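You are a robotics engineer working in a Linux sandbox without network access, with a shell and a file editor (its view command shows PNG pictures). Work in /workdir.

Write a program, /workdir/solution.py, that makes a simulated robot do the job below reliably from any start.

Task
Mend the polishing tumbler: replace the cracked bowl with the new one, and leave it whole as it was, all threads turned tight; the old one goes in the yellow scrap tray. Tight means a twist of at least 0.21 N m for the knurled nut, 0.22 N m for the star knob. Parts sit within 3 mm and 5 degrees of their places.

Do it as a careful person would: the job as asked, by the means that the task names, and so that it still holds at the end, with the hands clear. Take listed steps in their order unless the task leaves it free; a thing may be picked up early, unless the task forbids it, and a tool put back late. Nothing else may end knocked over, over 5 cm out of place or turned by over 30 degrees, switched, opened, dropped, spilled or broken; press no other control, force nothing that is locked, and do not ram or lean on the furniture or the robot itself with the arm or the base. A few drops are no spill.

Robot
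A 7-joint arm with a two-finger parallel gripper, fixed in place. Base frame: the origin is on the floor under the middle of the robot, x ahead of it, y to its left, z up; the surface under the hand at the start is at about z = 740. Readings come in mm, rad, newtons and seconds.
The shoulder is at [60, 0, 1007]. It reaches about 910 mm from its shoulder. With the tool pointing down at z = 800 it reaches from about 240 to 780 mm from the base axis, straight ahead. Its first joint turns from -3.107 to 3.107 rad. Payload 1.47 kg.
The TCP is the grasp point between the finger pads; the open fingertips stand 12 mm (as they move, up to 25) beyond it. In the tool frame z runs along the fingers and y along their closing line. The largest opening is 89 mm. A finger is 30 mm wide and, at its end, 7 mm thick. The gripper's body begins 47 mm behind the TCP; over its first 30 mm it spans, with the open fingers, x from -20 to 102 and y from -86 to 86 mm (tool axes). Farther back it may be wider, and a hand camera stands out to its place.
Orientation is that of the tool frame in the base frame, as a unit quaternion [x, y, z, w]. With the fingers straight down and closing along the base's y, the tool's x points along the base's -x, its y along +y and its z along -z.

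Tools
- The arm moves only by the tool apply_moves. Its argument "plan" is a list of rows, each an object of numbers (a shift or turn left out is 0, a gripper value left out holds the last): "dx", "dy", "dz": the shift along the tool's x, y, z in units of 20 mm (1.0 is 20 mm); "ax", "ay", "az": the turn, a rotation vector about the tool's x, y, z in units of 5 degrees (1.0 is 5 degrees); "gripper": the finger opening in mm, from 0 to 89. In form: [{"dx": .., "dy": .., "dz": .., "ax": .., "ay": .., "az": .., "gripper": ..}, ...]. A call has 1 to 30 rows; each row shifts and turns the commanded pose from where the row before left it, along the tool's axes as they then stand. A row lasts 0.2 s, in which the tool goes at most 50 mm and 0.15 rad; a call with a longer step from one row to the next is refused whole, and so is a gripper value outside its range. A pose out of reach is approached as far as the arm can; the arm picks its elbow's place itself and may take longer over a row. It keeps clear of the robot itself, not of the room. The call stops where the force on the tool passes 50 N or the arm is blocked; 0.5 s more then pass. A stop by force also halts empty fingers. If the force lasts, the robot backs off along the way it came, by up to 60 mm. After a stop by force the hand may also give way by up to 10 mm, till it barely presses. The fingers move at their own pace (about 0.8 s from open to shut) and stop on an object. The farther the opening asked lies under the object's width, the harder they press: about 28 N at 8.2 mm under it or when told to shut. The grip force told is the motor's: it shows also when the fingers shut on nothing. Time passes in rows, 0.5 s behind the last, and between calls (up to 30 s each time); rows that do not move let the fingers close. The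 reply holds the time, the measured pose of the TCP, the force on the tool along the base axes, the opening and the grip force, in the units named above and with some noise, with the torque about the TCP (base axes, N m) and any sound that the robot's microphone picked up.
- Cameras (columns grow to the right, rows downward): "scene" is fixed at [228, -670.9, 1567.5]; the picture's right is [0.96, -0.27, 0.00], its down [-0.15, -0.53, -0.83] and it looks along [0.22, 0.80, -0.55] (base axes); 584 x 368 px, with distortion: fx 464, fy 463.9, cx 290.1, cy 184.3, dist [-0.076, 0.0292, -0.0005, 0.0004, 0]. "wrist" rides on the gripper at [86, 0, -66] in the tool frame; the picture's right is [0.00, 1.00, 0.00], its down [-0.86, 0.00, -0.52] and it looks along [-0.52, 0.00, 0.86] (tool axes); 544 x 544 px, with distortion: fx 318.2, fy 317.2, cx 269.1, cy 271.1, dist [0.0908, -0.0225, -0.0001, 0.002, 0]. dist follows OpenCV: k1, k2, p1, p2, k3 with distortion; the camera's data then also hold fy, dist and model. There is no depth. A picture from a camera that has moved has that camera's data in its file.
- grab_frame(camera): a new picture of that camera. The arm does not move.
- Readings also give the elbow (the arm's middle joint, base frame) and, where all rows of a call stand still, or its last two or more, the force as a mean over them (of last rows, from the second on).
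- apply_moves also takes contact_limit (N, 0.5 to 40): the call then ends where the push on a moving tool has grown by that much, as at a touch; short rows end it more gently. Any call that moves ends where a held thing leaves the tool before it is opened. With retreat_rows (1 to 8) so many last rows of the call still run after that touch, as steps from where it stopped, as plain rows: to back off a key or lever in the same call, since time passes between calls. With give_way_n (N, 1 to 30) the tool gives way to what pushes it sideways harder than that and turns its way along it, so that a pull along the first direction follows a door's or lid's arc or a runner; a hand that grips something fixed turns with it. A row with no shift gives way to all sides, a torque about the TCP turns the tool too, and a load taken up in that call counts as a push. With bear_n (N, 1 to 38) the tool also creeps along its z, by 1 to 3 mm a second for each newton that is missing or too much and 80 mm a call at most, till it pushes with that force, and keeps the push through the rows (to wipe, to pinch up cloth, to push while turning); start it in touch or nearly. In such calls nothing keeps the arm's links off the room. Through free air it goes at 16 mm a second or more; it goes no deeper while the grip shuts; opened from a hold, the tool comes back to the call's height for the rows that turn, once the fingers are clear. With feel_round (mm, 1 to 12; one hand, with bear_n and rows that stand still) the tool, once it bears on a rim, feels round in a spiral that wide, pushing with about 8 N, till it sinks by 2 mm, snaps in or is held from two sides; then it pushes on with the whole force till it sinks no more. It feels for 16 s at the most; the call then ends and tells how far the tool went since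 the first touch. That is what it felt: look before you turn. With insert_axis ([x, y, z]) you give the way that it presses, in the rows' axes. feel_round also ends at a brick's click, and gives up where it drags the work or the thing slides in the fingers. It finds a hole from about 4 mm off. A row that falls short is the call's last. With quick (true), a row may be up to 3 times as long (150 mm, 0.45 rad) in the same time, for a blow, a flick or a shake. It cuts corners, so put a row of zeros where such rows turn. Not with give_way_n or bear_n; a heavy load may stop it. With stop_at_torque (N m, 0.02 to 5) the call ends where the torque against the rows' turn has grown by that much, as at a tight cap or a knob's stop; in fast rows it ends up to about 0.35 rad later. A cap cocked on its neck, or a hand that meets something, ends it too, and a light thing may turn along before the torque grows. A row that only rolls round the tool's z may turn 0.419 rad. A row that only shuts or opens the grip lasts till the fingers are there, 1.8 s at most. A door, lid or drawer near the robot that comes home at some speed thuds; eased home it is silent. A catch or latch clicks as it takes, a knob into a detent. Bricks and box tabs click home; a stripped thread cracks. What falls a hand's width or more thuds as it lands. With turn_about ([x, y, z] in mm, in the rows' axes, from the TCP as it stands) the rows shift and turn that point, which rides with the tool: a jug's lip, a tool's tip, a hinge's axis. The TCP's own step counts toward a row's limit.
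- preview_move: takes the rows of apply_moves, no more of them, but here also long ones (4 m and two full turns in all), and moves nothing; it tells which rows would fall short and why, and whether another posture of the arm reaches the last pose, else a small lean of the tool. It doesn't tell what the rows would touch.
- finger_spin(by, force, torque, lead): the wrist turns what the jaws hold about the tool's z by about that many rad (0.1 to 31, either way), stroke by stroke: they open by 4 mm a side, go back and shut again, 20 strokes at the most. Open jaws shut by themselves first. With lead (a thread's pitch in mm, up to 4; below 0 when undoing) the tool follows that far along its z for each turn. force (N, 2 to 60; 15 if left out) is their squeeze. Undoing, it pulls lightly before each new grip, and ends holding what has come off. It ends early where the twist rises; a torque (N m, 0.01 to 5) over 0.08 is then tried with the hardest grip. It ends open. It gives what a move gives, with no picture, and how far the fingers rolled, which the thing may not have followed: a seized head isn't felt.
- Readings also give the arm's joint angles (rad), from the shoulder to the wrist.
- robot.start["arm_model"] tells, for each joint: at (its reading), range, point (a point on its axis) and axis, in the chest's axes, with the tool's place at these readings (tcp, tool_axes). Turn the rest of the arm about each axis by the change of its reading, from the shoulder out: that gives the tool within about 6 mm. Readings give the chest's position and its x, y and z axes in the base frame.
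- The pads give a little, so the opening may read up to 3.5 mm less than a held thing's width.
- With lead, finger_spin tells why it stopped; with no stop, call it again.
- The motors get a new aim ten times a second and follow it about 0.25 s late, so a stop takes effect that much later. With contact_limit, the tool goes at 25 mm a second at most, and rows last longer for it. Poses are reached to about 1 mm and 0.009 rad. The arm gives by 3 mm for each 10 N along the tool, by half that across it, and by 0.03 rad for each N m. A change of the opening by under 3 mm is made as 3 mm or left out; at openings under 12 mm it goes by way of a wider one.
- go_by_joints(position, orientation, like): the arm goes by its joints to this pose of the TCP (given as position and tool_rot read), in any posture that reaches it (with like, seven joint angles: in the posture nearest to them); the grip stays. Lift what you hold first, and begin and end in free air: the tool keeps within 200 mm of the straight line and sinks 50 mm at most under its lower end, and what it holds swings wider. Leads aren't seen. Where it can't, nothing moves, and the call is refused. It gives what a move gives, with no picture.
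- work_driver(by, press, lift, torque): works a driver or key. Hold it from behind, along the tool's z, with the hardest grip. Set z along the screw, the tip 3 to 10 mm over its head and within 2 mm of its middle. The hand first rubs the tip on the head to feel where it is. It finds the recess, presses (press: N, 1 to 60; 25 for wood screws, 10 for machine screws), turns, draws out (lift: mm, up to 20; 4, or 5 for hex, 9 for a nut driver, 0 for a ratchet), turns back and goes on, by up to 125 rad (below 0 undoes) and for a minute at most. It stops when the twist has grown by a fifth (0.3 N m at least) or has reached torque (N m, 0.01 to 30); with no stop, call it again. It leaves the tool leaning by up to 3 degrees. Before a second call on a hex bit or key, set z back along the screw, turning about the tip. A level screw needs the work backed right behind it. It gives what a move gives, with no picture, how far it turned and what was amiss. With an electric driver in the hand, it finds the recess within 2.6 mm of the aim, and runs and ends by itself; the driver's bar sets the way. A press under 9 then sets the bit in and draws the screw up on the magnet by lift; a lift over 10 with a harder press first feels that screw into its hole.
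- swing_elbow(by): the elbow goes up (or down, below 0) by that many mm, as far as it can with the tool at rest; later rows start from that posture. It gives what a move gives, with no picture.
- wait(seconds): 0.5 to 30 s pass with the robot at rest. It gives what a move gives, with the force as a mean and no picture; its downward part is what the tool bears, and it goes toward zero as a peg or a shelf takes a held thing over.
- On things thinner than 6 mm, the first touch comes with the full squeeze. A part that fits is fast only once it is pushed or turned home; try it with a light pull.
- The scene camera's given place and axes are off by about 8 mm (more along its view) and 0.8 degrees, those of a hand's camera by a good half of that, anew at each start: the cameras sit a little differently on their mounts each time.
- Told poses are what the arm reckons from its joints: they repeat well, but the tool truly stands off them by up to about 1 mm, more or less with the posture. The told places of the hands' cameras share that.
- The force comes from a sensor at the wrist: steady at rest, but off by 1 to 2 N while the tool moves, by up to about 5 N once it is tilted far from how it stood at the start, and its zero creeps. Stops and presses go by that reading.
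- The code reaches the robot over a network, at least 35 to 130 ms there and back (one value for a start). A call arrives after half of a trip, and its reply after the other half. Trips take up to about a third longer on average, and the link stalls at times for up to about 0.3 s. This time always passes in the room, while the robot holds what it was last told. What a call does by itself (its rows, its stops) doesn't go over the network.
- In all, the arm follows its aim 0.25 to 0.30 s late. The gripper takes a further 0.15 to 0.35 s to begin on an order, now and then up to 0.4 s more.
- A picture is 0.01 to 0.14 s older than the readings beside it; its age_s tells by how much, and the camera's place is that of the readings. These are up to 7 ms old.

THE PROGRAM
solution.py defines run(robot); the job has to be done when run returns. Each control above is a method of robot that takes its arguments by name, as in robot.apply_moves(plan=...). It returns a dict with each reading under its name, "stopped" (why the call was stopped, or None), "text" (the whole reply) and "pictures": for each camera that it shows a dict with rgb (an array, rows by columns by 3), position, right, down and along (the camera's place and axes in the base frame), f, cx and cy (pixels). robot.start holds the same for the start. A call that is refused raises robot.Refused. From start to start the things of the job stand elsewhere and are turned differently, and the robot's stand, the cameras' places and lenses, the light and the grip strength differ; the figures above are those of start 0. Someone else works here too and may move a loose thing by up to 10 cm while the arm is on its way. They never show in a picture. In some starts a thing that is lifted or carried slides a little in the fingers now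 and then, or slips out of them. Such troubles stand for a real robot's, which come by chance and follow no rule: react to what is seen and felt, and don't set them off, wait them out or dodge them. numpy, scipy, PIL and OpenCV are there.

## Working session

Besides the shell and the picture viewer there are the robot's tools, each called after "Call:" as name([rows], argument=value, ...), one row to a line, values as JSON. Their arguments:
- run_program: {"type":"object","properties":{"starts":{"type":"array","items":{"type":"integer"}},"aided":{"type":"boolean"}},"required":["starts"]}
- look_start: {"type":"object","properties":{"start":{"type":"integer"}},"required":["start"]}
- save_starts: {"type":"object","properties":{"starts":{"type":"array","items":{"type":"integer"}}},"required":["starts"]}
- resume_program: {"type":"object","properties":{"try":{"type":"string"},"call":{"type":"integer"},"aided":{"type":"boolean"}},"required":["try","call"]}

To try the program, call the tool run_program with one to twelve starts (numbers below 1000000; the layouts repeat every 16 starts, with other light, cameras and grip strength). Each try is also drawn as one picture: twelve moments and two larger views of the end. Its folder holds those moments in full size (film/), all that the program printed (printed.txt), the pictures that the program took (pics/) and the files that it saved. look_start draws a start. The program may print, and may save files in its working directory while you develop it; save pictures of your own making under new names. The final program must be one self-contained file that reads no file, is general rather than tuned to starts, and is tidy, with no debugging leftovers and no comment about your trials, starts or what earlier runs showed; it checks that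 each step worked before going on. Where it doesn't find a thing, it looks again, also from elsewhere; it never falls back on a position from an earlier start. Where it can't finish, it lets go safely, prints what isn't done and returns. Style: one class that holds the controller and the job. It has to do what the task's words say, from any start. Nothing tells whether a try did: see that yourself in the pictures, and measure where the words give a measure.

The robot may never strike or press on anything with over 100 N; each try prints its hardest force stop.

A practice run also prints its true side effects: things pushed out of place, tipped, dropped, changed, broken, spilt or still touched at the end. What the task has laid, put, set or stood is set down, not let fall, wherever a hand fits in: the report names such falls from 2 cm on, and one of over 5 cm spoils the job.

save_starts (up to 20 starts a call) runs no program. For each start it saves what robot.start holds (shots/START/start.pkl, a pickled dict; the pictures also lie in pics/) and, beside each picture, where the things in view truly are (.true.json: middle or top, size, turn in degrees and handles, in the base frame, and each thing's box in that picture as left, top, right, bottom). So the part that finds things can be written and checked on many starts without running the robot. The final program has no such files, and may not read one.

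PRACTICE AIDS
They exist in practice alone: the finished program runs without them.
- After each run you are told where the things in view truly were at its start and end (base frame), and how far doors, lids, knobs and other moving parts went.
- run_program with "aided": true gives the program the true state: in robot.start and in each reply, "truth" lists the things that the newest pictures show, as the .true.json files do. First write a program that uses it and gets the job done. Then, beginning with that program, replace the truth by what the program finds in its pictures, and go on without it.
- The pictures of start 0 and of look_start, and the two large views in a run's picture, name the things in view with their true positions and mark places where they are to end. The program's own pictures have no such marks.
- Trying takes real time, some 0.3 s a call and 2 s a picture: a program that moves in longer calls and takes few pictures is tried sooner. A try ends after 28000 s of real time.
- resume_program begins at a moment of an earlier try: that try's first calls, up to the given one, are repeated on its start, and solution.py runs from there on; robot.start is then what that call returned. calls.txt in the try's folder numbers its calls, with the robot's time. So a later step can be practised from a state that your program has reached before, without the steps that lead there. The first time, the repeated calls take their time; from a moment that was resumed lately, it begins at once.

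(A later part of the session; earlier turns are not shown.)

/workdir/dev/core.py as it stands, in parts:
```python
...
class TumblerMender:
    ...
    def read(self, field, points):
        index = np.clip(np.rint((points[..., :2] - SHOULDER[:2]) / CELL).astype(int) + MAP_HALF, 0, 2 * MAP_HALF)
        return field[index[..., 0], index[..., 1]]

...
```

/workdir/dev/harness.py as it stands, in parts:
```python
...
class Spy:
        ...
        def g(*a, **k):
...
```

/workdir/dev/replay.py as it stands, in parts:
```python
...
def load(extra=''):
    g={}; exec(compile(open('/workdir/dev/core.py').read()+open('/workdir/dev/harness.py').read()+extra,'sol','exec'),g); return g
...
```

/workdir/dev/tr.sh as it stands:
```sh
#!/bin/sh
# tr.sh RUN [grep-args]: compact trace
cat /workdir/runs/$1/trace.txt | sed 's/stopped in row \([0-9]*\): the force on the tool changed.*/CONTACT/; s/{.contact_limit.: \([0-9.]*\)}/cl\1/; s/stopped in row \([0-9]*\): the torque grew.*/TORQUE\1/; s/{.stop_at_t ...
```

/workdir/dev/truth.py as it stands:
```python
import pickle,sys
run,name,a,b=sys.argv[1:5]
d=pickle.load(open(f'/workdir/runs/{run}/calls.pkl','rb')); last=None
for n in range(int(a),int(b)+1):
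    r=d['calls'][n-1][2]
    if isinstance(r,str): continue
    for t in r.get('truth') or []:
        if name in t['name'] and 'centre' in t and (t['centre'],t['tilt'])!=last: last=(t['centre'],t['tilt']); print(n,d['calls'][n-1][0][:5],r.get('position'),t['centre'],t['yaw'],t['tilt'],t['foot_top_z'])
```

```bash
cd /workdir/dev; cat offs.py; for r in 020_start43 028_start37; do echo $r; ./tr.sh $r 190 | awk '/== transfer \(cushion,put_on\)/{p=1} p' | head -60 | grep -v "choose\|unwind"; done
```

```text
import re,glob,collections,sys
R=collections.defaultdict(list)
for f in sorted(glob.glob(f'/workdir/runs/{sys.argv[1]}_*/trace.txt')):
    step='';first=False;nom=0
    for l in open(f):
        if l.startswith('== transfer'): step=l.split('(')[1].strip()[:-1]; first=True; nom=0
        m=re.search(r'choose .*offset=\[([-\d.]+)',l)
        if m and first: nom=float(m.group(1))
        m=re.match(r' weigh_up \((\w+),view\) -> (\w+) offset \[(.*)\]',l)
        if m and first:
            o=eval(m.group(3)); first=False
            R[step].append(f"{o[0]-nom:.1f}/{o[1]:.1f}" if m.group(2)=='True' else 'none')
for k,v in R.items(): print(k,' '.join(v))
020_start43
== transfer (cushion,put_on)
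  #192 apply1  t410.6 p[298.4,477.5,996.7] F[1.6,-0.6,0.8] Tz0.1 g48.1 j7 -1.34  
  #193 apply30  t417.3 p[337.8,364.4,996.6] F[0.7,0.9,-0.1] Tz0.0 g48.1 j7 1.95  
  #194 apply6  t419.2 p[338.5,360.5,859.4] F[0.3,0.8,0.3] Tz0.0 g48.1 j7 2.267  
  #195 pic
 spot (view,cushion,[338.54,360.01,753.0],30) -> {foot=[338.68,359.75,753.0] score=0.96} 
  #196 apply1  t420.3 p[338.4,360.0,849.6] F[0.2,0.1,0.1] Tz0.0 g48.1 j7 2.288  
  #197 go_by0  t421.1 p[338.5,360.0,849.8] F[0.3,0.0,-0.1] Tz0.0 g48.1 j7 2.288  
  #198 apply2 cl4.0 t424.6 p[338.3,359.7,779.2] F[0.5,0.5,-0.6] Tz0.01 g48.1 j7 2.454  
  #199 apply1  t426.6 p[338.3,359.7,779.5] F[0.5,0.5,-0.5] Tz0.01 g34.0 j7 2.454  
  #200 apply1  t427.4 p[338.2,359.4,794.7] F[0.7,0.9,0.0] Tz0.0 g34.0 j7 2.416  
  #201 apply26  t433.1 p[360.5,514.2,1012.6] F[0.7,0.4,0.0] Tz0.0 g34.0 j7 0.332  
  #202 pic
 spot (view,new,[360.0,514.15,825.0],120) -> {foot=[361.55,515.94,825.0] score=0.53} 
 follow_stud (view) -> None axis [360.11,513.95]
 spot (view,cushion,[360.5,514.2,985.94],10) -> {foot=[360.09,515.61,985.94] score=0.76} 
 weigh_up (cushion,view) -> None offset [1.01,1.07,-26.5]
  #203 apply1  t434.2 p[359.9,512.9,981.1] F[0.2,0.8,-0.3] Tz0.01 g34.0 j7 0.349  
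  #204 go_by0  t435.1 p[360.0,512.9,981.0] F[0.3,0.8,-0.2] Tz0.01 g34.0 j7 0.349  
  #205 apply2 cl5.0 t438.9 p[360.3,512.8,899.7] F[0.4,0.5,-0.4] Tz0.01 g35.9 j7 0.389  
 feel (900.00,5.00) -> False err [-0.22,0.26,-0.46]
 slide (900.00,1.50,7) -> True 
  #206 apply1  t440.1 p[355.6,512.6,905.8] F[0.3,0.1,-0.4] Tz0.02 g47.7 j7 0.384 stopped in row 1: the force on the tool passed its limit at  
  #207 apply3  t441.2 p[355.7,511.6,997.7] F[0.4,0.4,-0.5] Tz0.0 g46.0 j7 0.321  
== transfer (steel,put_on)
  #208 apply1  t442.2 p[356.4,512.5,996.8] F[0.4,0.5,-0.2] Tz0.0 g41.2 j7 0.321  
  #209 apply11  t445.3 p[338.1,311.7,858.9] F[0.6,0.8,-0.1] Tz0.0 g41.2 j7 0.047  
  #210 pic
 spot (view,steel,[338.11,312.01,753.0],30) -> {foot=[337.88,312.9,753.0] score=0.64} 
  #211 apply1  t446.3 p[337.8,313.3,849.1] F[0.3,0.9,-0.1] Tz0.02 g41.2 j7 0.052  
  #212 go_by0  t447.1 p[337.9,313.2,849.1] F[0.3,0.8,0.1] Tz0.02 g41.2 j7 0.052  
  #213 apply2 cl4.0 t450.6 p[337.6,312.6,778.4] F[0.7,0.7,-0.2] Tz0.0 g41.2 j7 0.188  
  #214 apply1  t451.8 p[337.6,312.8,778.6] F[0.7,0.9,0.0] Tz0.01 g28.8 j7 0.188  
  #215 apply1  t452.6 p[337.9,312.5,793.5] F[0.8,0.6,-0.3] Tz-0.01 g28.3 j7 0.147  
  #216 apply13  t455.9 p[360.3,514.3,1011.8] F[0.4,0.9,0.0] Tz0.0 g28.3 j7 0.3  
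  #217 pic
 spot (view,new,[360.11,513.95,825.0],120) -> {foot=[360.51,515.45,825.0] score=0.56} 
 follow_stud (view) -> None axis [360.69,514.16]
 spot (view,steel,[360.3,514.3,986.04],10) -> {foot=[360.16,514.38,986.04] score=0.91} 
 weigh_up (steel,view) -> None offset [-0.0,0.16,-25.6]
  #218 apply1  t456.8 p[360.7,514.8,980.4] F[0.4,0.9,-0.1] Tz0.0 g28.3 j7 0.311  
  #219 go_by0  t457.6 p[360.5,514.1,979.3] F[0.4,0.7,-0.4] Tz0.01 g28.3 j7 0.311  
  #220 apply2 cl5.0 t461.6 p[360.6,514.3,905.8] F[0.7,0.7,1.6] Tz0.0 g27.9 j7 0.346 CONTACT
 feel (900.60,5.00) -> True err [-0.23,0.22,0.0]
 slide (900.60,7.00,7) -> True 
  #221 apply1  t463.2 p[360.6,514.2,905.7] F[0.6,0.4,-0.1] Tz0.0 g41.2 j7 0.346  
  #222 apply3  t464.4 p[360.3,514.1,996.0] F[0.3,0.8,-0.3] Tz0.0 g41.2 j7 0.288  
== transfer (nut,put_on)
  #223 apply1  t465.7 p[360.2,514.2,996.4] F[0.4,1.0,0.0] Tz-0.01 g38.4 j7 0.288  
  #224 apply12  t469.2 p[306.0,666.5,846.0] F[0.2,0.9,0.1] Tz0.0 g38.4 j7 -0.387  
  #225 pic
 spot (view,nut,[306.0,666.0,740.0],30) -> {foot=[306.15,667.09,740.0] score=0.91} 
  #226 apply1  t470.2 p[306.6,667.3,837.0] F[1.1,0.6,0.3] Tz0.0 g38.4 j7 -0.386  
  #227 go_by0  t471.0 p[306.2,667.4,836.6] F[0.4,0.7,0.1] Tz0.0 g38.4 j7 -0.386  
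  #228 apply2 cl4.0 t474.6 p[306.4,667.1,767.1] F[0.8,0.7,0.1] Tz-0.01 g38.4 j7 -0.361  
  #229 apply1  t475.9 p[306.2,666.9,766.6] F[0.6,0.7,0.1] Tz0.0 g27.3 j7 -0.361  
  #230 apply1  t476.7 p[305.9,667.1,780.4] F[0.6,0.9,-0.7] Tz0.0 g27.3 j7 -0.365  
028_start37
== transfer (cushion,put_on)
  #217 apply1  t468.1 p[398.3,493.3,995.1] F[0.5,0.5,0.0] Tz0.05 g48.1 j7 -0.922  
  #218 apply30  t474.9 p[388.6,358.6,995.8] F[0.3,-0.4,-0.2] Tz-0.01 g48.1 j7 2.115  
  #219 apply5  t476.7 p[388.0,358.8,858.8] F[0.2,0.1,-0.5] Tz0.0 g48.1 j7 2.192  
  #220 pic
 spot (view,cushion,[388.5,359.0,753.0],30) -> {foot=[388.54,360.51,753.0] score=0.96} 
  #221 apply1  t477.7 p[389.0,359.6,856.6] F[0.2,-0.2,-0.4] Tz-0.01 g48.1 j7 2.197  
  #222 go_by0  t478.6 p[388.8,360.9,858.0] F[0.5,-0.1,-0.4] Tz0.0 g48.1 j7 2.199  
  #223 apply2 cl4.0 t482.4 p[388.4,360.0,780.2] F[0.4,0.1,-0.2] Tz0.0 g48.1 j7 2.278  
  #224 apply1  t484.3 p[388.3,360.0,780.1] F[0.3,-0.3,-0.2] Tz0.0 g33.9 j7 2.278  
  #225 apply1  t485.1 p[388.5,360.7,794.4] F[0.6,-0.7,-0.3] Tz-0.01 g33.9 j7 2.262  
  #226 apply23  t490.8 p[467.7,520.1,1012.8] F[0.2,-0.3,-0.4] Tz-0.01 g33.9 j7 0.175  
  #227 pic
 spot (view,new,[467.46,520.07,825.0],120) -> {foot=[467.69,520.11,825.0] score=0.77} 
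 follow_stud (view) -> None axis [467.37,519.8]
 spot (view,cushion,[467.7,520.1,985.74],10) -> {foot=[467.61,518.37,985.74] score=0.65} 
 weigh_up (cushion,view) -> None offset [-1.42,-1.0,-26.5]
  #228 apply1  t491.8 p[467.5,521.2,983.1] F[0.5,-0.4,0.8] Tz0.0 g33.9 j7 0.199  
  #229 go_by0  t492.7 p[467.9,521.5,980.8] F[0.0,-0.6,-0.4] Tz0.0 g33.9 j7 0.199  
  #230 apply2 cl5.0 t497.3 p[467.5,522.1,901.4] F[0.5,-1.1,-0.2] Tz0.0 g35.7 j7 0.234  
 feel (900.00,5.00) -> False err [0.04,0.57,0.84]
 slide (900.00,1.50,7) -> True 
  #231 apply2  t498.6 p[467.4,522.1,901.2] F[0.4,-0.2,-0.2] Tz0.0 g47.6 j7 0.234  
  #232 apply3  t499.8 p[467.3,521.7,996.0] F[0.3,-0.7,-1.1] Tz0.0 g47.6 j7 0.178  
== transfer (steel,put_on)
  #233 apply1  t501.1 p[467.6,521.7,996.8] F[0.4,-0.1,-0.4] Tz0.0 g40.9 j7 0.18  
  #234 apply12  t504.3 p[388.4,263.0,859.0] F[0.4,-0.2,-0.3] Tz0.0 g40.9 j7 -0.75  
  #235 pic
 spot (view,steel,[388.5,263.0,753.0],30) -> {foot=[388.82,264.46,753.0] score=0.99} 
  #236 apply1  t505.3 p[388.3,265.3,857.3] F[0.5,-0.7,-0.4] Tz0.0 g40.9 j7 -0.738  
  #237 go_by0  t506.2 p[388.3,265.1,857.2] F[0.6,-0.4,-0.1] Tz0.0 g40.9 j7 -0.738  
  #238 apply2 cl4.0 t509.9 p[388.5,265.2,779.0] F[0.6,-0.4,-0.1] Tz0.0 g40.9 j7 -0.503  
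  #239 apply1  t511.2 p[388.5,265.0,779.0] F[0.4,-0.5,-0.3] Tz0.0 g28.4 j7 -0.503  
  #240 apply1  t512.0 p[388.4,264.8,794.2] F[0.5,-0.5,-0.5] Tz-0.01 g28.4 j7 -0.552  
  #241 apply15  t515.7 p[501.8,509.4,995.7] F[0.5,0.1,-0.5] Tz0.0 g28.4 j7 0.148  
  #242 apply1  t516.9 p[501.4,509.2,997.3] F[0.3,-0.3,-0.5] Tz0.0 g40.3 j7 0.154  
!! put_on: LookupError('the steel washer slipped from the fingers')
  #243 apply1  t517.8 p[501.4,509.3,997.3] F[0.3,0.2,-0.4] Tz0.0 g40.3 j7 0.154  
  #244 apply5  t519.5 p[428.7,470.3,1016.5] F[-0.2,-0.2,-0.1] Tz-0.01 g40.3 j7 0.197  
  #245 apply1  t520.9 p[428.7,470.6,1016.7] F[-0.1,0.3,0.2] Tz-0.01 g88.7 j7 0.195  
  #246 pic
 spot (view,new,[467.37,519.8,825.0],120) -> {foot=[467.7,519.69,825.0] score=0.86} 
 spot (view,steel,[467.37,519.8,879.0],5) -> None 
  #247 apply1  t522.0 p[428.8,470.6,1016.7] F[-0.4,0.1,0.3] Tz-0.02 g88.7 j7 0.195  
  #248 apply1  t522.8 p[428.8,470.6,1016.7] F[-0.2,0.2,0.1] Tz-0.02 g88.7 j7 0.195  
  #249 pic
 spot (view,steel,[467.37,519.8,830.0],65) -> {foot=[503.44,508.99,830.0] score=0.99} 
 patch (view,steel,[467.37,519.8,830.0],65) -> {foot=[503.06,507.09,830.0] score=0.64 heading=None} 
== transfer (cushion,lay_aside)
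  #250 apply1  t524.5 p[428.7,470.6,1016.7] F[-0.4,0.1,0.1] Tz-0.02 g47.3 j7 0.195  
  #251 apply3  t525.8 p[466.5,519.6,996.3] F[0.4,0.0,-0.9] Tz0.0 g47.3 j7 0.197  
  #252 pic
 spot (view,new,[467.37,519.8,825.0],120) -> {foot=[467.59,520.04,825.0] score=0.85} 
 follow_stud (view) -> None axis [467.58,519.86]
```

```bash
cd /workdir/dev; cat > /tmp/s.py <<'EOF'
import re,glob,pickle,numpy as np,sys
for f in sorted(glob.glob('/workdir/runs/0[12][0-9]_*/trace.txt')):
    L=open(f).read().split('\n'); run=f.split('/')[-2]
    try: d=pickle.load(open(f.replace('trace.txt','calls.pkl'),'rb'))
    except Exception: continue
    for i,l in enumerate(L):
        if l.startswith('== transfer (cushion,put_on)'):
            off=None; gaps=[]; n=None; pic=None
            for l2 in L[i+1:]:
                if l2.startswith('== '): break
                m=re.match(r'  #(\d+) pic',l2)
                if m: pic=int(m.group(1))
                m=re.match(r' spot \(view,cushion.*,10\) -> .*score=([\d.]+)',l2)
                if m: sc=m.group(1)
                m=re.match(r' weigh_up .*offset (\[.*\])',l2)
                if m: off=m.group(1); gaps=[]; wp=pic
                m=re.match(r'  #(\d+) .* g([\d.]+) j7',l2)
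                if m and off: gaps.append(m.group(2)+('!' if 'stopped' in l2 else ''))
            if not off: continue
            r=d['calls'][wp-1][2]; t=[t for t in r.get('truth') or [] if 'cushion' in t['name']]
            tr=''
            if t:
                from scipy.spatial.transform import Rotation as R
                p=d['calls'][wp-2][2]; fr=R.from_quat(p['tool_rot']).as_matrix(); h=np.arctan2(fr[0,1],-fr[1,1])
                v=np.array(t[0]['centre'])-p['position']; c,s=np.cos(h),np.sin(h)
                tr=f"true {c*v[0]+s*v[1]:.1f},{-s*v[0]+c*v[1]:.1f},{v[2]:.1f} tilt {t[0]['tilt']}"
            print(run,wp,off,sc,tr,' '.join(gaps[1:8]))
EOF
python3 /tmp/s.py
```

```text
013_start0 172 [0.42, -0.72, -26.5] 0.67 true 1.4,-1.0,-23.2 tilt 1 35.7 35.7 47.6 47.6 47.6
013_start3 197 [2.16, 0.45, -26.5] 0.59 true 1.3,0.5,-23.2 tilt 0 35.3 35.6 47.7 47.7 47.7
013_start6 166 [0.03, 0.09, -26.5] 0.49 true -1.4,0.1,-23.8 tilt 0 35.2 35.2 47.7 47.7 47.7
013_start9 178 [-0.08, -0.14, -26.5] 0.63 true -0.5,-0.4,-22.0 tilt 0 35.5 35.9 47.1 47.1 47.1
014_start16 187 [0.66, 0.12, -26.5] 0.58 true -0.1,-0.1,-22.7 tilt 0 34.0 35.7 47.6 47.6
014_start17 187 [0.33, -1.02, -26.5] 0.65 true -0.1,-0.3,-21.3 tilt 0 34.4 36.0 48.0 48.0
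014_start18 187 [-0.06, 1.5, -26.5] 0.58 true -1.9,0.1,-23.3 tilt 0 34.4 36.0 48.0 48.0
014_start19 187 [-0.99, -0.3, -26.5] 0.73 true -1.0,-0.6,-23.1 tilt 1 33.6 34.8 47.2 47.2
014_start20 196 [0.04, 1.13, -26.5] 0.62 true -0.5,-0.5,-23.5 tilt 0 34.4 36.0 48.1 48.1
014_start23 186 [0.24, 0.9, -26.5] 0.58 true 0.7,-0.3,-22.5 tilt 0 34.1 35.6 47.5 47.5
014_start24 276 [0.63, -0.65, -26.5] 0.66 true -0.4,-0.0,-23.7 tilt 0 33.9 35.7 47.6 47.6
014_start26 188 [0.58, 0.54, -26.5] 0.49 true -0.7,-0.2,-22.7 tilt 0 33.6 34.9 47.4 47.4
014_start27 188 [0.96, 1.24, -26.5] 0.67 true -0.6,0.0,-23.1 tilt 0 34.0 35.2 47.6 47.6
014_start29 187 [0.57, -1.21, -26.5] 0.58 true -0.0,-0.1,-23.5 tilt 0 34.4 35.9 48.1 48.1
014_start30 186 [-0.44, -0.18, -26.5] 0.68 true 0.1,-0.2,-23.6 tilt 0 34.0 34.0! 34.0 34.0! 34.0 34.0! 34.0
018_start0 263 [0.29, -0.36, -26.5] 0.61 true 1.5,-0.1,-23.5 tilt 0 34.3 36.0 47.9 47.9
018_start5 267 [0.99, -0.38, -26.5] 0.62 true 0.2,-0.3,-23.3 tilt 0 34.8 36.0 48.0 48.0
020_start32 186 [-0.12, -0.5, -26.5] 0.63 true -0.9,0.9,-25.0 tilt 0 33.5 34.7 47.2 47.2
020_start33 186 [-0.05, 0.21, -26.5] 0.64 true 0.0,-0.1,-23.1 tilt 0 34.8 36.0! 36.0 36.0 48.0 48.0
020_start34 186 [0.11, 0.35, -26.5] 0.69 true -0.9,0.1,-23.4 tilt 0 34.0 34.8 47.4 47.4
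020_start35 206 [-2.5, -1.09, -26.5] 0.70 true -1.0,0.4,-22.2 tilt 0 34.0 34.8 47.2 47.2
020_start37 187 [-0.16, -0.23, -26.5] 0.66 true -0.7,-0.1,-22.5 tilt 0 33.9 36.0 48.1 48.1
020_start38 187 [1.04, -0.41, -26.5] 0.54 true -1.7,0.6,-24.0 tilt 1 33.9 35.1 47.6 47.6
020_start40 188 [0.11, -0.65, -26.5] 0.67 true 0.1,-0.2,-22.0 tilt 0 33.9 35.1 47.7 47.7
020_start41 186 [-0.61, 0.29, -26.5] 0.59 true 0.1,0.6,-22.1 tilt 0 34.4 36.0 47.2 47.2
020_start42 207 [2.43, 0.53, -26.5] 0.54 true 1.2,-0.1,-23.7 tilt 0 33.6 34.9 47.4 47.4
020_start43 202 [1.01, 1.07, -26.5] 0.76 true 0.4,0.8,-22.6 tilt 0 34.0 35.9 47.7! 46.0
025_start50 230 [-0.16, -0.69, -26.5] 0.62 true 0.7,-0.6,-22.9 tilt 0 34.3 36.0 47.3 47.3
025_start51 224 [0.95, -0.81, -26.5] 0.72 true 0.3,-0.2,-22.7 tilt 180 34.3 35.7 47.6 47.6
025_start55 299 [0.27, -0.35, -26.5] 0.55 true -0.2,0.2,-23.1 tilt 180 34.4 35.6 47.6 47.6
025_start56 222 [-0.47, -0.61, -26.5] 0.64 true -0.0,-0.4,-23.3 tilt 180 34.5 35.7 48.1 48.1
025_start63 249 [1.44, 1.37, -26.5] 0.72 true -0.1,-0.0,-23.0 tilt 0 34.4 35.2 47.6 47.6
027_start34 242 [-0.2, -0.3, -26.5] 0.71  34.0 35.1 47.7 47.7
027_start36 225 [0.57, 0.85, -26.5] 0.57 true -0.7,0.4,-23.7 tilt 0 34.6 36.0! 36.0 36.0 47.9 47.9
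027_start38 406 [-0.11, -0.71, -26.5] 0.61 true -0.8,-0.2,-23.3 tilt 0 33.9 35.1 47.6 47.6
027_start39 210 [0.64, -0.43, -26.5] 0.67 true 1.2,1.1,-23.4 tilt 0 33.6 34.8! 34.8 34.8 47.2 47.2
027_start39 387 [-1.08, -0.54, -26.5] 0.68 true 0.6,0.0,-21.9 tilt 0 33.6 34.8 47.2 47.2
028_start32 356 [-0.07, -0.26, -26.5] 0.64 true -0.1,1.2,-23.3 tilt 0 33.5 34.7 47.2 47.2
028_start34 328 [1.18, -0.15, -26.5] 0.64 true -1.3,0.0,-24.4 tilt 180 34.8 35.9! 35.9 35.9 48.1 48.1
028_start35 260 [0.18, -1.12, -26.5] 0.75 true 0.1,-0.2,-22.8 tilt 0 33.5 34.8 47.2 47.2
028_start35 412 [-1.39, -0.52, -26.5] 0.67 true -0.6,-0.0,-22.9 tilt 0 34.5 35.5 47.5 47.5
028_start37 227 [-1.42, -1.0, -26.5] 0.65 true -1.3,-0.1,-22.8 tilt 1 33.9 35.7 47.6 47.6
028_start37 383 [0.6, -0.29, -26.5] 0.62 true 0.2,0.1,-23.3 tilt 1 33.1 34.8 47.3 47.3
```

```bash
cd /workdir/dev; cat > /tmp/s2.py <<'EOF'
import re,glob,pickle,numpy as np,sys,collections
from scipy.spatial.transform import Rotation as R
K=dict(cushion='cushion',steel='steel',fibre='fibre',nut='nut',knob='knob')
S=collections.defaultdict(list)
for f in sorted(glob.glob('/workdir/runs/02[0-9]_*/trace.txt')+glob.glob('/workdir/runs/014_*/trace.txt')):
    L=open(f).read().split('\n'); run=f.split('/')[-2]
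    try: d=pickle.load(open(f.replace('trace.txt','calls.pkl'),'rb'))
    except Exception: continue
    key=None
    for l in L:
        m=re.match(r'== transfer \((\w+),(\w+)\)',l)
        if m: key=m.group(1) if m.group(2)=='put_on' and m.group(1) in K else None; axis=None
        if not key: continue
        m=re.match(r'  #(\d+) pic',l)
        if m: pic=int(m.group(1))
        m=re.match(r' follow_stud .*axis (\[.*\])',l)
        if m: axis=np.array(eval(m.group(1)))
        m=re.match(r' spot \(view,\w+.*,10\) -> .*score=([\d.]+)',l)
        if m: sc=float(m.group(1))
        m=re.match(r' weigh_up .*offset (\[.*\])',l)
        if m and axis is not None:
            off=eval(m.group(1)); r=d['calls'][pic-1][2]; T=r.get('truth') or []
            t=[t for t in T if K[key] in t['name'] and 'centre' in t]; b=[t for t in T if 'new' in t['name'] and 'centre' in t]
            if t and b:
                p=d['calls'][pic-2][2]; fr=R.from_quat(p['tool_rot']).as_matrix(); h=np.arctan2(fr[0,1],-fr[1,1]); c,s=np.cos(h),np.sin(h); M=np.array([[c,s],[-s,c]])
                v=M@(np.array(t[0]['centre'])-p['position'])[:2]
                a=M@(np.array(b[0]['centre'])[:2]-axis)
                S[key].append([*off[:2],*v,*a,sc])
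            axis=None
for k,v in S.items():
    v=np.array(v); v=v[np.abs(v[:,2:4]).max(1)<4]
    rms=lambda x:np.round(np.sqrt((x**2).mean(0)),2)
    print(k,len(v),'score',v[:,6].mean().round(2),'meas',rms(v[:,:2]),'true',rms(v[:,2:4]),'axis err',rms(v[:,4:6]),'miss with meas',rms(v[:,2:4]-v[:,:2]-v[:,4:6]),'miss with 0',rms(v[:,2:4]-v[:,4:6]), 'half',rms(v[:,2:4]-v[:,:2]/2-v[:,4:6]))
EOF
python3 /tmp/s2.py; python3 - <<'EOF'
import pickle
d=pickle.load(open('/workdir/runs/020_start43/calls.pkl','rb'))
for t in d['calls'][201][2]['truth']: print(t)
EOF
```

```text
cushion 37 score 0.64 meas [0.9  0.75] true [0.77 0.43] axis err [0.96 0.86] miss with meas [0.85 0.78] miss with 0 [1.   0.88] half [0.81 0.74]
steel 32 score 0.8 meas [0.64 0.73] true [0.78 0.61] axis err [0.92 0.92] miss with meas [0.74 0.84] miss with 0 [0.62 0.92] half [0.6 0.8]
nut 29 score 0.75 meas [1.54 0.49] true [1.28 0.51] axis err [1.12 1.08] miss with meas [0.87 0.85] miss with 0 [1.49 1.02] half [0.94 0.91]
fibre 24 score 0.67 meas [0.74 0.5 ] true [0.93 0.48] axis err [1.02 1.19] miss with meas [1.23 0.87] miss with 0 [1.07 1.12] half [1.09 0.97]
knob 24 score 0.98 meas [0.99 0.51] true [1.13 0.56] axis err [0.93 1.31] miss with meas [0.81 1.12] miss with 0 [1.2  1.37] half [0.9  1.23]
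{'name': 'tumbler base', 'centre': [361.0, 514.0, 843.0], 'size': [148.0, 148.0, 206.0], 'yaw': -52.0, 'tilt': 0, 'foot_top_z': [740.0, 946.0]}
{'name': 'new bowl', 'centre': [361.0, 514.0, 860.0], 'size': [151.0, 151.0, 70.0], 'yaw': -54.0, 'tilt': 0, 'foot_top_z': [825.0, 895.0]}
{'name': 'rubber cushion', 'centre': [360.0, 515.0, 990.0], 'size': [36.0, 36.0, 8.0], 'yaw': 145.0, 'tilt': 0, 'foot_top_z': [986.0, 994.0]}
{'name': 'thick steel washer', 'centre': [339.0, 313.0, 755.0], 'size': [29.0, 29.0, 5.0], 'yaw': -28.0, 'tilt': 0, 'foot_top_z': [753.0, 758.0]}
{'name': 'tumbler lid', 'centre': [541.0, 498.0, 758.0], 'size': [156.0, 156.0, 36.0], 'yaw': -65.0, 'tilt': 0, 'foot_top_z': [740.0, 776.0]}
{'name': 'red fibre washer', 'centre': [338.0, 263.0, 756.0], 'size': [28.0, 28.0, 6.0], 'yaw': -68.0, 'tilt': 0, 'foot_top_z': [753.0, 759.0]}
{'name': 'knurled nut', 'centre': [307.0, 667.0, 748.0], 'size': [28.0, 28.0, 16.0], 'yaw': -29.0, 'tilt': 0, 'foot_top_z': [740.0, 756.0]}
{'name': 'star knob', 'centre': [642.0, 329.0, 750.0], 'size': [38.0, 38.0, 20.0], 'yaw': -134.0, 'tilt': 0, 'foot_top_z': [740.0, 760.0]}
{'name': 'cracked bowl', 'centre': [498.0, 296.0, 779.0], 'size': [151.0, 151.0, 70.0], 'yaw': 5.0, 'tilt': 0, 'foot_top_z': [744.0, 814.0]}
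{'name': 'yellow scrap tray', 'top': [498.0, 295.0, 744.0], 'size': [190.0, 190.0], 'yaw': 90.0}
{'name': 'ribbed washer rest', 'centre': [338.0, 310.0, 746.0], 'size': [140.0, 44.0, 13.0], 'yaw': -90.0, 'tilt': 0, 'foot_top_z': [740.0, 753.0]}
{'name': 'yellow scrap tray', 'centre': [498.0, 295.0, 752.0], 'size': [200.0, 200.0, 25.0], 'yaw': -90.0, 'tilt': 0, 'foot_top_z': [740.0, 765.0]}
```

```bash
cd /workdir/dev; cat > /tmp/s3.py <<'EOF'
import re,glob,pickle,numpy as np,sys,collections
for f in sorted(glob.glob('/workdir/runs/020_*/trace.txt')+glob.glob('/workdir/runs/014_*/trace.txt')+glob.glob('/workdir/runs/025_*/trace.txt')):
    L=open(f).read().split('\n'); run=f.split('/')[-2]
    d=pickle.load(open(f.replace('trace.txt','calls.pkl'),'rb'))
    step={};cur=None
    for l in L:
        m=re.match(r'== transfer \((\w+),(\w+)\)',l)
        if m: cur=m.group(1)+('+' if m.group(2)=='put_on' else '-')
        m=re.match(r'  #(\d+) ',l)
        if m: step[int(m.group(1))]=cur
    out=[]
    for name in ('cracked','new bowl'):
        last=None
        for n,c in enumerate(d['calls'],1):
            r=c[2]
            if isinstance(r,str): continue
            for t in r.get('truth') or []:
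                if name in t['name'] and 'foot_top_z' in t:
                    if abs(t['foot_top_z'][0]-825)>2: last=None; continue
                    if last is not None:
                        dy=(t['yaw']-last+180)%360-180
                        if abs(dy)>3: out.append(f"{step.get(n)}:{dy:.0f}")
                    last=t['yaw']
    print(run,' '.join(out))
EOF
python3 /tmp/s3.py
```

```text
014_start16 
014_start17 
014_start18 
014_start19 
014_start20 nut+:-12
014_start21 
014_start23 
014_start24 
014_start26 
014_start27 
014_start29 
014_start30 
020_start32 
020_start33 
020_start34 
020_start35 
020_start36 
020_start37 
020_start38 
020_start39 
020_start40 
020_start41 
020_start42 
020_start43 cushion+:86
025_start48 
025_start49 
025_start50 
025_start51 
025_start52 
025_start53 
025_start54 old-:96
025_start55 
025_start56 
025_start57 
025_start60 
025_start63 
```

```bash
cd /workdir/dev; python3 truth.py 028_start37 cushion 380 440; python3 - <<'EOF'
import pickle
d=pickle.load(open('/workdir/runs/028_start37/calls.pkl','rb'))
for n in range(360,440):
    r=d['calls'][n-1][2]
    if isinstance(r,str): continue
    for t in r.get('truth') or []:
        if t['name'] in('new bowl','rubber cushion','tumbler base'): print(n,t['name'],t['centre'],t['yaw'],t['tilt'],end=' | ')
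    if d['calls'][n-1][0]=='grab_frame': print()
EOF
./tr.sh 028_start37 150 | awk '/#38[3-9]/{p=1} /#391/{p=0} /#42[4-9]/{p=1} /#433/{p=0} p'
```

```text
380 apply [388.5, 263.4, 780.2] [388.0, 263.0, 757.0] -83.0 1 [753.0, 761.0]
381 apply [388.4, 262.8, 794.3] [388.0, 262.0, 771.0] -83.0 1 [767.0, 775.0]
382 apply [467.0, 519.8, 1013.3] [467.0, 520.0, 990.0] -113.0 1 [986.0, 994.0]
384 apply [466.9, 520.2, 981.8] [467.0, 520.0, 957.0] -113.0 0 [953.0, 961.0]
386 apply [466.7, 519.8, 900.3] [467.0, 519.0, 875.0] -113.0 0 [871.0, 880.0]
387 apply [466.6, 519.9, 900.4] [467.0, 520.0, 875.0] -113.0 0 [871.0, 879.0]
429 apply [468.0, 521.4, 926.7] [464.0, 528.0, 877.0] -113.0 3 [872.0, 883.0]
430 apply [467.7, 522.3, 928.3] [463.0, 528.0, 877.0] -113.0 2 [872.0, 882.0]
431 apply [468.7, 522.8, 906.3] [463.0, 528.0, 877.0] -113.0 0 [873.0, 881.0]
360 tumbler base [467.0, 520.0, 843.0] -106.0 0 | 360 new bowl [372.0, 660.0, 775.0] -54.0 0 | 360 rubber cushion [388.0, 263.0, 757.0] -84.0 0 | 361 tumbler base [467.0, 520.0, 843.0] -106.0 0 | 361 new bowl [371.0, 660.0, 775.0] -54.0 0 | 361 rubber cushion [388.0, 263.0, 757.0] -84.0 0 | 362 tumbler base [467.0, 520.0, 843.0] -106.0 0 | 362 new bowl [372.0, 660.0, 790.0] -54.0 0 | 362 rubber cushion [388.0, 263.0, 757.0] -84.0 0 | 363 tumbler base [467.0, 520.0, 843.0] -106.0 0 | 363 new bowl [469.0, 518.0, 990.0] 4.0 1 | 363 rubber cushion [388.0, 263.0, 757.0] -84.0 0 | 364 tumbler base [467.0, 520.0, 843.0] -106.0 0 | 364 new bowl [469.0, 518.0, 990.0] 4.0 1 | 364 rubber cushion [388.0, 263.0, 757.0] -84.0 0 | 
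365 tumbler base [467.0, 520.0, 843.0] -106.0 0 | 365 new bowl [468.0, 520.0, 988.0] 4.0 1 | 365 rubber cushion [388.0, 263.0, 757.0] -84.0 0 | 366 tumbler base [467.0, 520.0, 843.0] -106.0 0 | 366 new bowl [468.0, 521.0, 988.0] 4.0 1 | 366 rubber cushion [388.0, 263.0, 757.0] -84.0 0 | 367 tumbler base [467.0, 520.0, 843.0] -106.0 0 | 367 new bowl [468.0, 520.0, 864.0] 4.0 1 | 367 rubber cushion [388.0, 263.0, 757.0] -84.0 0 | 368 tumbler base [467.0, 520.0, 843.0] -106.0 0 | 368 new bowl [468.0, 520.0, 866.0] 4.0 1 | 368 rubber cushion [388.0, 263.0, 757.0] -84.0 0 | 369 tumbler base [467.0, 520.0, 843.0] -106.0 0 | 369 new bowl [467.0, 520.0, 860.0] 4.0 0 | 369 rubber cushion [388.0, 263.0, 757.0] -84.0 0 | 370 tumbler base [467.0, 520.0, 843.0] -106.0 0 | 370 new bowl [467.0, 521.0, 862.0] 4.0 1 | 370 rubber cushion [388.0, 263.0, 757.0] -84.0 0 | 371 tumbler base [467.0, 520.0, 843.0] -106.0 0 | 371 new bowl [468.0, 521.0, 860.0] 4.0 0 | 371 rubber cushion [388.0, 263.0, 757.0] -84.0 0 | 372 tumbler base [467.0, 520.0, 843.0] -106.0 0 | 372 new bowl [468.0, 521.0, 860.0] 4.0 0 | 372 rubber cushion [388.0, 263.0, 757.0] -84.0 0 | 373 tumbler base [467.0, 520.0, 843.0] -106.0 0 | 373 new bowl [468.0, 521.0, 860.0] 4.0 0 | 373 rubber cushion [388.0, 263.0, 757.0] -84.0 0 | 374 tumbler base [467.0, 520.0, 843.0] -106.0 0 | 374 new bowl [468.0, 521.0, 860.0] 4.0 0 | 374 rubber cushion [388.0, 263.0, 757.0] -84.0 0 | 375 tumbler base [467.0, 520.0, 843.0] -106.0 0 | 375 new bowl [468.0, 521.0, 860.0] 4.0 0 | 375 rubber cushion [388.0, 263.0, 757.0] -84.0 0 | 376 tumbler base [467.0, 520.0, 843.0] -106.0 0 | 376 new bowl [468.0, 521.0, 860.0] 4.0 0 | 376 rubber cushion [388.0, 263.0, 757.0] -84.0 0 | 
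377 tumbler base [467.0, 520.0, 843.0] -106.0 0 | 377 new bowl [468.0, 521.0, 860.0] 4.0 0 | 377 rubber cushion [388.0, 263.0, 757.0] -84.0 0 | 378 tumbler base [467.0, 520.0, 843.0] -106.0 0 | 378 new bowl [468.0, 521.0, 860.0] 4.0 0 | 378 rubber cushion [388.0, 263.0, 757.0] -84.0 0 | 379 tumbler base [467.0, 520.0, 843.0] -106.0 0 | 379 new bowl [468.0, 521.0, 860.0] 4.0 0 | 379 rubber cushion [388.0, 263.0, 757.0] -84.0 0 | 380 tumbler base [467.0, 520.0, 843.0] -106.0 0 | 380 new bowl [468.0, 521.0, 860.0] 4.0 0 | 380 rubber cushion [388.0, 263.0, 757.0] -83.0 1 | 381 tumbler base [467.0, 520.0, 843.0] -106.0 0 | 381 new bowl [468.0, 521.0, 860.0] 4.0 0 | 381 rubber cushion [388.0, 262.0, 771.0] -83.0 1 | 382 tumbler base [467.0, 520.0, 843.0] -106.0 0 | 382 new bowl [468.0, 521.0, 860.0] 4.0 0 | 382 rubber cushion [467.0, 520.0, 990.0] -113.0 1 | 383 tumbler base [467.0, 520.0, 843.0] -106.0 0 | 383 new bowl [468.0, 521.0, 860.0] 4.0 0 | 383 rubber cushion [467.0, 520.0, 990.0] -113.0 1 | 
384 tumbler base [467.0, 520.0, 843.0] -106.0 0 | 384 new bowl [468.0, 521.0, 860.0] 4.0 0 | 384 rubber cushion [467.0, 520.0, 957.0] -113.0 0 | 385 tumbler base [467.0, 520.0, 843.0] -106.0 0 | 385 new bowl [468.0, 521.0, 860.0] 4.0 0 | 385 rubber cushion [467.0, 520.0, 957.0] -113.0 0 | 386 tumbler base [467.0, 520.0, 843.0] -106.0 0 | 386 new bowl [468.0, 521.0, 860.0] 4.0 0 | 386 rubber cushion [467.0, 519.0, 875.0] -113.0 0 | 387 tumbler base [467.0, 520.0, 843.0] -106.0 0 | 387 new bowl [468.0, 521.0, 860.0] 4.0 0 | 387 rubber cushion [467.0, 520.0, 875.0] -113.0 0 | 388 tumbler base [467.0, 520.0, 843.0] -106.0 0 | 388 new bowl [468.0, 521.0, 860.0] 4.0 0 | 388 rubber cushion [467.0, 520.0, 875.0] -113.0 0 | 389 tumbler base [467.0, 520.0, 843.0] -106.0 0 | 389 new bowl [468.0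, 521.0, 860.0] 4.0 0 | 389 rubber cushion [467.0, 520.0, 875.0] -113.0 0 | 390 tumbler base [467.0, 520.0, 843.0] -106.0 0 | 390 new bowl [468.0, 521.0, 860.0] 4.0 0 | 390 rubber cushion [467.0, 520.0, 875.0] -113.0 0 | 391 tumbler base [467.0, 520.0, 843.0] -106.0 0 | 391 new bowl [468.0, 521.0, 860.0] 4.0 0 | 391 rubber cushion [467.0, 520.0, 875.0] -113.0 0 | 392 tumbler base [467.0, 520.0, 843.0] -106.0 0 | 392 new bowl [468.0, 521.0, 860.0] 4.0 0 | 392 rubber cushion [467.0, 520.0, 875.0] -113.0 0 | 
393 tumbler base [467.0, 520.0, 843.0] -106.0 0 | 393 new bowl [468.0, 521.0, 860.0] 4.0 0 | 393 rubber cushion [467.0, 520.0, 875.0] -113.0 0 | 394 tumbler base [467.0, 520.0, 843.0] -106.0 0 | 394 new bowl [468.0, 521.0, 860.0] 4.0 0 | 394 rubber cushion [467.0, 520.0, 875.0] -113.0 0 | 395 tumbler base [467.0, 520.0, 843.0] -106.0 0 | 395 new bowl [468.0, 521.0, 860.0] 4.0 0 | 395 rubber cushion [467.0, 520.0, 875.0] -113.0 0 | 
396 tumbler base [467.0, 520.0, 843.0] -106.0 0 | 396 new bowl [468.0, 521.0, 860.0] 4.0 0 | 396 rubber cushion [467.0, 520.0, 875.0] -113.0 0 | 397 tumbler base [467.0, 520.0, 843.0] -106.0 0 | 397 new bowl [468.0, 521.0, 860.0] 4.0 0 | 397 rubber cushion [467.0, 520.0, 875.0] -113.0 0 | 398 tumbler base [467.0, 520.0, 843.0] -106.0 0 | 398 new bowl [468.0, 521.0, 860.0] 4.0 0 | 
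399 tumbler base [467.0, 520.0, 843.0] -106.0 0 | 399 new bowl [468.0, 521.0, 860.0] 4.0 0 | 400 tumbler base [467.0, 520.0, 843.0] -106.0 0 | 400 new bowl [468.0, 521.0, 860.0] 4.0 0 | 401 tumbler base [467.0, 520.0, 843.0] -106.0 0 | 401 new bowl [468.0, 521.0, 860.0] 4.0 0 | 
402 tumbler base [467.0, 520.0, 843.0] -106.0 0 | 402 new bowl [468.0, 521.0, 860.0] 4.0 0 | 403 tumbler base [467.0, 520.0, 843.0] -106.0 0 | 403 new bowl [468.0, 521.0, 860.0] 4.0 0 | 404 tumbler base [467.0, 520.0, 843.0] -106.0 0 | 404 new bowl [468.0, 521.0, 860.0] 4.0 0 | 
405 tumbler base [467.0, 520.0, 843.0] -106.0 0 | 405 new bowl [468.0, 521.0, 860.0] 4.0 0 | 406 tumbler base [467.0, 520.0, 843.0] -106.0 0 | 406 new bowl [468.0, 521.0, 860.0] 4.0 0 | 407 tumbler base [467.0, 520.0, 843.0] -106.0 0 | 407 new bowl [468.0, 521.0, 860.0] 4.0 0 | 408 tumbler base [467.0, 520.0, 843.0] -106.0 0 | 408 new bowl [468.0, 521.0, 860.0] 4.0 0 | 409 tumbler base [467.0, 520.0, 843.0] -106.0 0 | 409 new bowl [468.0, 521.0, 860.0] 4.0 0 | 410 tumbler base [467.0, 520.0, 843.0] -106.0 0 | 410 new bowl [468.0, 521.0, 860.0] 4.0 0 | 411 tumbler base [467.0, 520.0, 843.0] -106.0 0 | 411 new bowl [468.0, 521.0, 860.0] 4.0 0 | 
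412 tumbler base [467.0, 520.0, 843.0] -106.0 0 | 412 new bowl [468.0, 521.0, 860.0] 4.0 0 | 413 tumbler base [467.0, 520.0, 843.0] -106.0 0 | 413 new bowl [468.0, 521.0, 860.0] 4.0 0 | 414 tumbler base [467.0, 520.0, 843.0] -106.0 0 | 414 new bowl [468.0, 521.0, 860.0] 4.0 0 | 415 tumbler base [467.0, 520.0, 843.0] -106.0 0 | 415 new bowl [468.0, 521.0, 860.0] 4.0 0 | 416 tumbler base [467.0, 520.0, 843.0] -106.0 0 | 416 new bowl [468.0, 521.0, 860.0] 4.0 0 | 417 tumbler base [467.0, 520.0, 843.0] -106.0 0 | 417 new bowl [468.0, 521.0, 860.0] 4.0 0 | 418 tumbler base [467.0, 520.0, 843.0] -106.0 0 | 418 new bowl [468.0, 521.0, 860.0] 4.0 0 | 419 tumbler base [467.0, 520.0, 843.0] -106.0 0 | 419 new bowl [468.0, 521.0, 860.0] 4.0 0 | 
420 tumbler base [467.0, 520.0, 843.0] -106.0 0 | 420 new bowl [468.0, 521.0, 860.0] 4.0 0 | 421 tumbler base [467.0, 520.0, 843.0] -106.0 0 | 421 new bowl [468.0, 521.0, 860.0] 4.0 0 | 422 tumbler base [467.0, 520.0, 843.0] -106.0 0 | 422 new bowl [468.0, 521.0, 860.0] 4.0 0 | 423 tumbler base [467.0, 520.0, 843.0] -106.0 0 | 423 new bowl [468.0, 521.0, 860.0] 4.0 0 | 424 tumbler base [467.0, 520.0, 843.0] -106.0 0 | 424 new bowl [468.0, 521.0, 860.0] 4.0 0 | 425 tumbler base [467.0, 520.0, 843.0] -106.0 0 | 425 new bowl [468.0, 521.0, 860.0] 4.0 0 | 426 tumbler base [467.0, 520.0, 843.0] -106.0 0 | 426 new bowl [468.0, 521.0, 860.0] 4.0 0 | 426 rubber cushion [467.0, 520.0, 875.0] -113.0 0 | 
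427 tumbler base [467.0, 520.0, 843.0] -106.0 0 | 427 new bowl [468.0, 521.0, 860.0] 4.0 0 | 427 rubber cushion [467.0, 520.0, 875.0] -113.0 0 | 428 tumbler base [467.0, 520.0, 843.0] -106.0 0 | 428 new bowl [468.0, 521.0, 860.0] 4.0 0 | 428 rubber cushion [467.0, 520.0, 875.0] -113.0 0 | 429 tumbler base [468.0, 522.0, 843.0] -104.0 0 | 429 new bowl [468.0, 521.0, 860.0] 166.0 0 | 429 rubber cushion [464.0, 528.0, 877.0] -113.0 3 | 430 tumbler base [468.0, 522.0, 843.0] -104.0 0 | 430 new bowl [467.0, 523.0, 860.0] -55.0 0 | 430 rubber cushion [463.0, 528.0, 877.0] -113.0 2 | 431 tumbler base [468.0, 522.0, 843.0] -104.0 0 | 431 new bowl [467.0, 523.0, 860.0] -55.0 0 | 431 rubber cushion [463.0, 528.0, 877.0] -113.0 0 | 432 tumbler base [468.0, 522.0, 843.0] -104.0 0 | 432 new bowl [467.0, 523.0, 860.0] -55.0 0 | 432 rubber cushion [463.0, 528.0, 877.0] -113.0 0 | 433 tumbler base [468.0, 522.0, 843.0] -104.0 0 | 433 new bowl [467.0, 523.0, 860.0] -55.0 0 | 433 rubber cushion [463.0, 528.0, 877.0] -113.0 0 | 434 tumbler base [468.0, 522.0, 843.0] -104.0 0 | 434 new bowl [467.0, 523.0, 860.0] -55.0 0 | 434 rubber cushion [463.0, 528.0, 877.0] -113.0 0 | 435 tumbler base [468.0, 522.0, 843.0] -104.0 0 | 435 new bowl [467.0, 523.0, 860.0] -55.0 0 | 435 rubber cushion [463.0, 528.0, 877.0] -113.0 0 | 436 tumbler base [468.0, 522.0, 843.0] -104.0 0 | 436 new bowl [467.0, 523.0, 860.0] -55.0 0 | 436 rubber cushion [463.0, 528.0, 877.0] -113.0 0 | 437 tumbler base [468.0, 522.0, 843.0] -104.0 0 | 437 new bowl [467.0, 523.0, 860.0] -55.0 0 | 437 rubber cushion [463.0, 528.0, 877.0] -113.0 0 | 
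438 tumbler base [468.0, 522.0, 843.0] -104.0 0 | 438 new bowl [467.0, 523.0, 860.0] -55.0 0 | 438 rubber cushion [463.0, 528.0, 877.0] -113.0 0 | 439 tumbler base [468.0, 522.0, 843.0] -104.0 0 | 439 new bowl [467.0, 523.0, 860.0] -55.0 0 | 439 rubber cushion [463.0, 528.0, 877.0] -113.0 0 |   #383 pic
 spot (view,new,[467.59,520.22,825.0],120) -> {foot=[468.29,521.34,825.0] score=0.74} 
 follow_stud (view) -> None axis [467.33,519.94]
 spot (view,cushion,[467.0,519.8,986.24],10) -> {foot=[467.6,520.1,986.24] score=0.62} 
 weigh_up (cushion,view) -> None offset [0.6,-0.29,-26.5]
  #384 apply1  t757.1 p[466.9,520.2,981.8] F[0.0,-0.3,0.2] Tz0.0 g33.1 j7 0.096  
  #385 go_by0  t758.8 p[466.9,520.1,981.8] F[-0.1,0.0,0.0] Tz0.0 g33.1 j7 0.096  
  #386 apply2 cl5.0 t762.6 p[466.7,519.8,900.3] F[0.2,-0.5,0.1] Tz-0.01 g34.8 j7 0.113  
 feel (900.00,5.00) -> False err [-0.03,0.16,-0.26]
 slide (900.00,1.50,7) -> True 
  #387 apply2  t763.9 p[466.6,519.9,900.4] F[-0.2,-0.5,-0.1] Tz0.0 g47.3 j7 0.113  
  #388 apply3  t765.3 p[466.6,519.3,997.2] F[0.0,-0.6,0.2] Tz0.0 g47.3 j7 0.089  
== transfer (steel,put_on)
 unwind () -> None 
  #389 apply1  t766.5 p[466.5,519.2,996.9] F[0.0,-0.4,0.1] Tz0.0 g41.2 j7 0.089  
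  #390 apply5  t768.2 p[428.9,470.3,1016.7] F[-0.2,0.0,0.2] Tz0.0 g41.2 j7 0.056  
  #424 apply1  t814.0 p[341.5,233.8,781.0] F[0.1,0.0,-0.5] Tz0.0 g28.7 j7 0.335  
  #425 apply20  t818.9 p[467.3,519.6,1012.0] F[0.4,-0.3,0.1] Tz0.01 g28.7 j7 0.133  
  #426 pic
 spot (view,new,[467.33,519.94,825.0],120) -> {foot=[468.26,521.54,825.0] score=0.84} 
 follow_stud (view) -> None axis [467.41,520.14]
 spot (view,steel,[467.3,519.6,985.84],10) -> {foot=[467.12,518.35,985.84] score=0.77} 
 weigh_up (steel,view) -> None offset [-1.09,-0.64,-25.6]
  #427 apply1  t820.0 p[467.4,521.0,982.5] F[0.4,0.1,1.2] Tz0.0 g28.7 j7 0.141  
  #428 go_by0  t820.9 p[467.3,521.0,979.9] F[0.3,-0.5,-0.3] Tz0.0 g28.7 j7 0.141  
  #429 apply2 cl5.0 t824.0 p[468.0,521.4,926.7] F[0.3,0.6,0.2] Tz0.01 g28.7 j7 0.159 CONTACT
 feel (900.60,5.00) -> True err [0.42,0.01,0.0]
  #430 apply2  t825.1 p[467.7,522.3,928.3] F[0.3,0.0,-0.4] Tz0.0 g28.7 j7 0.159  
  #431 apply1 cl5.0 t827.2 p[468.7,522.8,906.3] F[0.4,-0.5,0.2] Tz0.0 g28.7 j7 0.164 CONTACT
 feel (900.60,5.00) -> True err [1.12,0.71,0.0]
 slide (900.60,7.00,7) -> True 
  #432 apply2  t828.4 p[467.8,521.8,906.2] F[0.3,-0.4,0.0] Tz0.0 g40.3 j7 0.168  
```

```bash
cd /workdir/dev; cat x_a.py; ./tr.sh 028_start37 130 | awk '/#36[3-9]/{p=1} /#374/{p=0} p'; grep "calibrate" /workdir/runs/028_start37/trace.txt
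```

```text
def job(m):
    r=m.robot; last=[None]
    def show(tag):
        t=r.truth.get('rubber cushion'); s=r.truth.get('thick steel washer')
        print(tag,m.reading['time_s'],m.reading['position'],m.reading['ft_force'],(m.reading['stopped'] or '')[:20],t and (t['centre'],t['yaw'],t['tilt']),s and s['centre'])
        return t and abs(t['centre'][0]-467)+abs(t['centre'][1]-520)>3
    m.look(); base=m.point.copy()
    m.send(m.rows_up(945-m.point[2]),contact_limit=5.0); show('down')
    base=m.point.copy()
    for a in np.arange(8)*np.pi/4:
        m.send(m.rows(base+4*m.yaw(a)[:,0])+[{}]*5)
        if show('push %.0f'%np.degrees(a)): return
    m.send(m.rows(base))
    for k in range(3):
        m.reading=r.wait(seconds=10.0)
        if show('wait'): return
    m.send(m.rows(base+[-0.7,-1.2,0]))
    for z in (929,925,920,915,910,904):
        m.send(m.rows_up(z-m.point[2]),contact_limit=5.0)
        if show('down'): return
  #363 apply15  t721.9 p[423.5,462.5,1034.4] F[0.4,-0.6,-2.1] Tz0.01 g4.9 j7 -1.457  
  #364 pic
 weigh_up (new,view) -> None offset [-1.23,-71.54,-77.21]
  #365 apply1  t723.0 p[423.2,463.8,1031.5] F[-0.1,-0.1,-2.2] Tz0.0 g4.9 j7 -1.464  
  #366 go_by0  t723.9 p[423.1,464.1,1032.0] F[0.3,-0.1,-2.0] Tz0.0 g4.9 j7 -1.464  
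  #367 apply4 cl5.0 t729.9 p[422.6,463.8,908.1] F[-0.9,-0.8,-1.9] Tz0.04 g4.9 j7 -1.435 CONTACT
 feel (898.21,5.00) -> True err [-0.01,-0.79,0.0]
  #368 apply2  t731.7 p[422.5,463.5,909.6] F[-0.1,-0.4,-1.6] Tz0.01 g4.9 j7 -1.435  
  #369 apply1 cl5.0 t732.9 p[422.0,463.7,903.4] F[-0.2,-0.1,-1.5] Tz-0.01 g4.9 j7 -1.431 CONTACT
 feel (898.21,5.00) -> True err [-0.0,-0.53,0.0]
 slide (898.21,7.00,7) -> True 
  #370 apply3  t734.2 p[422.4,464.4,906.0] F[-3.8,-5.1,-0.2] Tz0.01 g4.9 j7 -1.433  
  #371 apply2  t735.2 p[422.2,464.0,903.4] F[0.3,-0.2,-1.1] Tz0.02 g4.9 j7 -1.431  
 hangs_on_stud () -> True 
  #372 apply2  t736.7 p[422.2,464.0,903.5] F[0.3,-0.5,0.2] Tz0.01 g31.9 j7 -1.431  
  #373 apply3  t738.1 p[422.3,464.1,996.7] F[0.0,-0.4,-0.3] Tz0.0 g31.9 j7 -1.457  
== transfer (cushion,put_on)
 unwind () -> None 
 calibrate () -> None axis [467.49, 520.08] mount [-1.23, -2.32, 9.27, 0.71, 0.07, 0.11] datum 0.56
```

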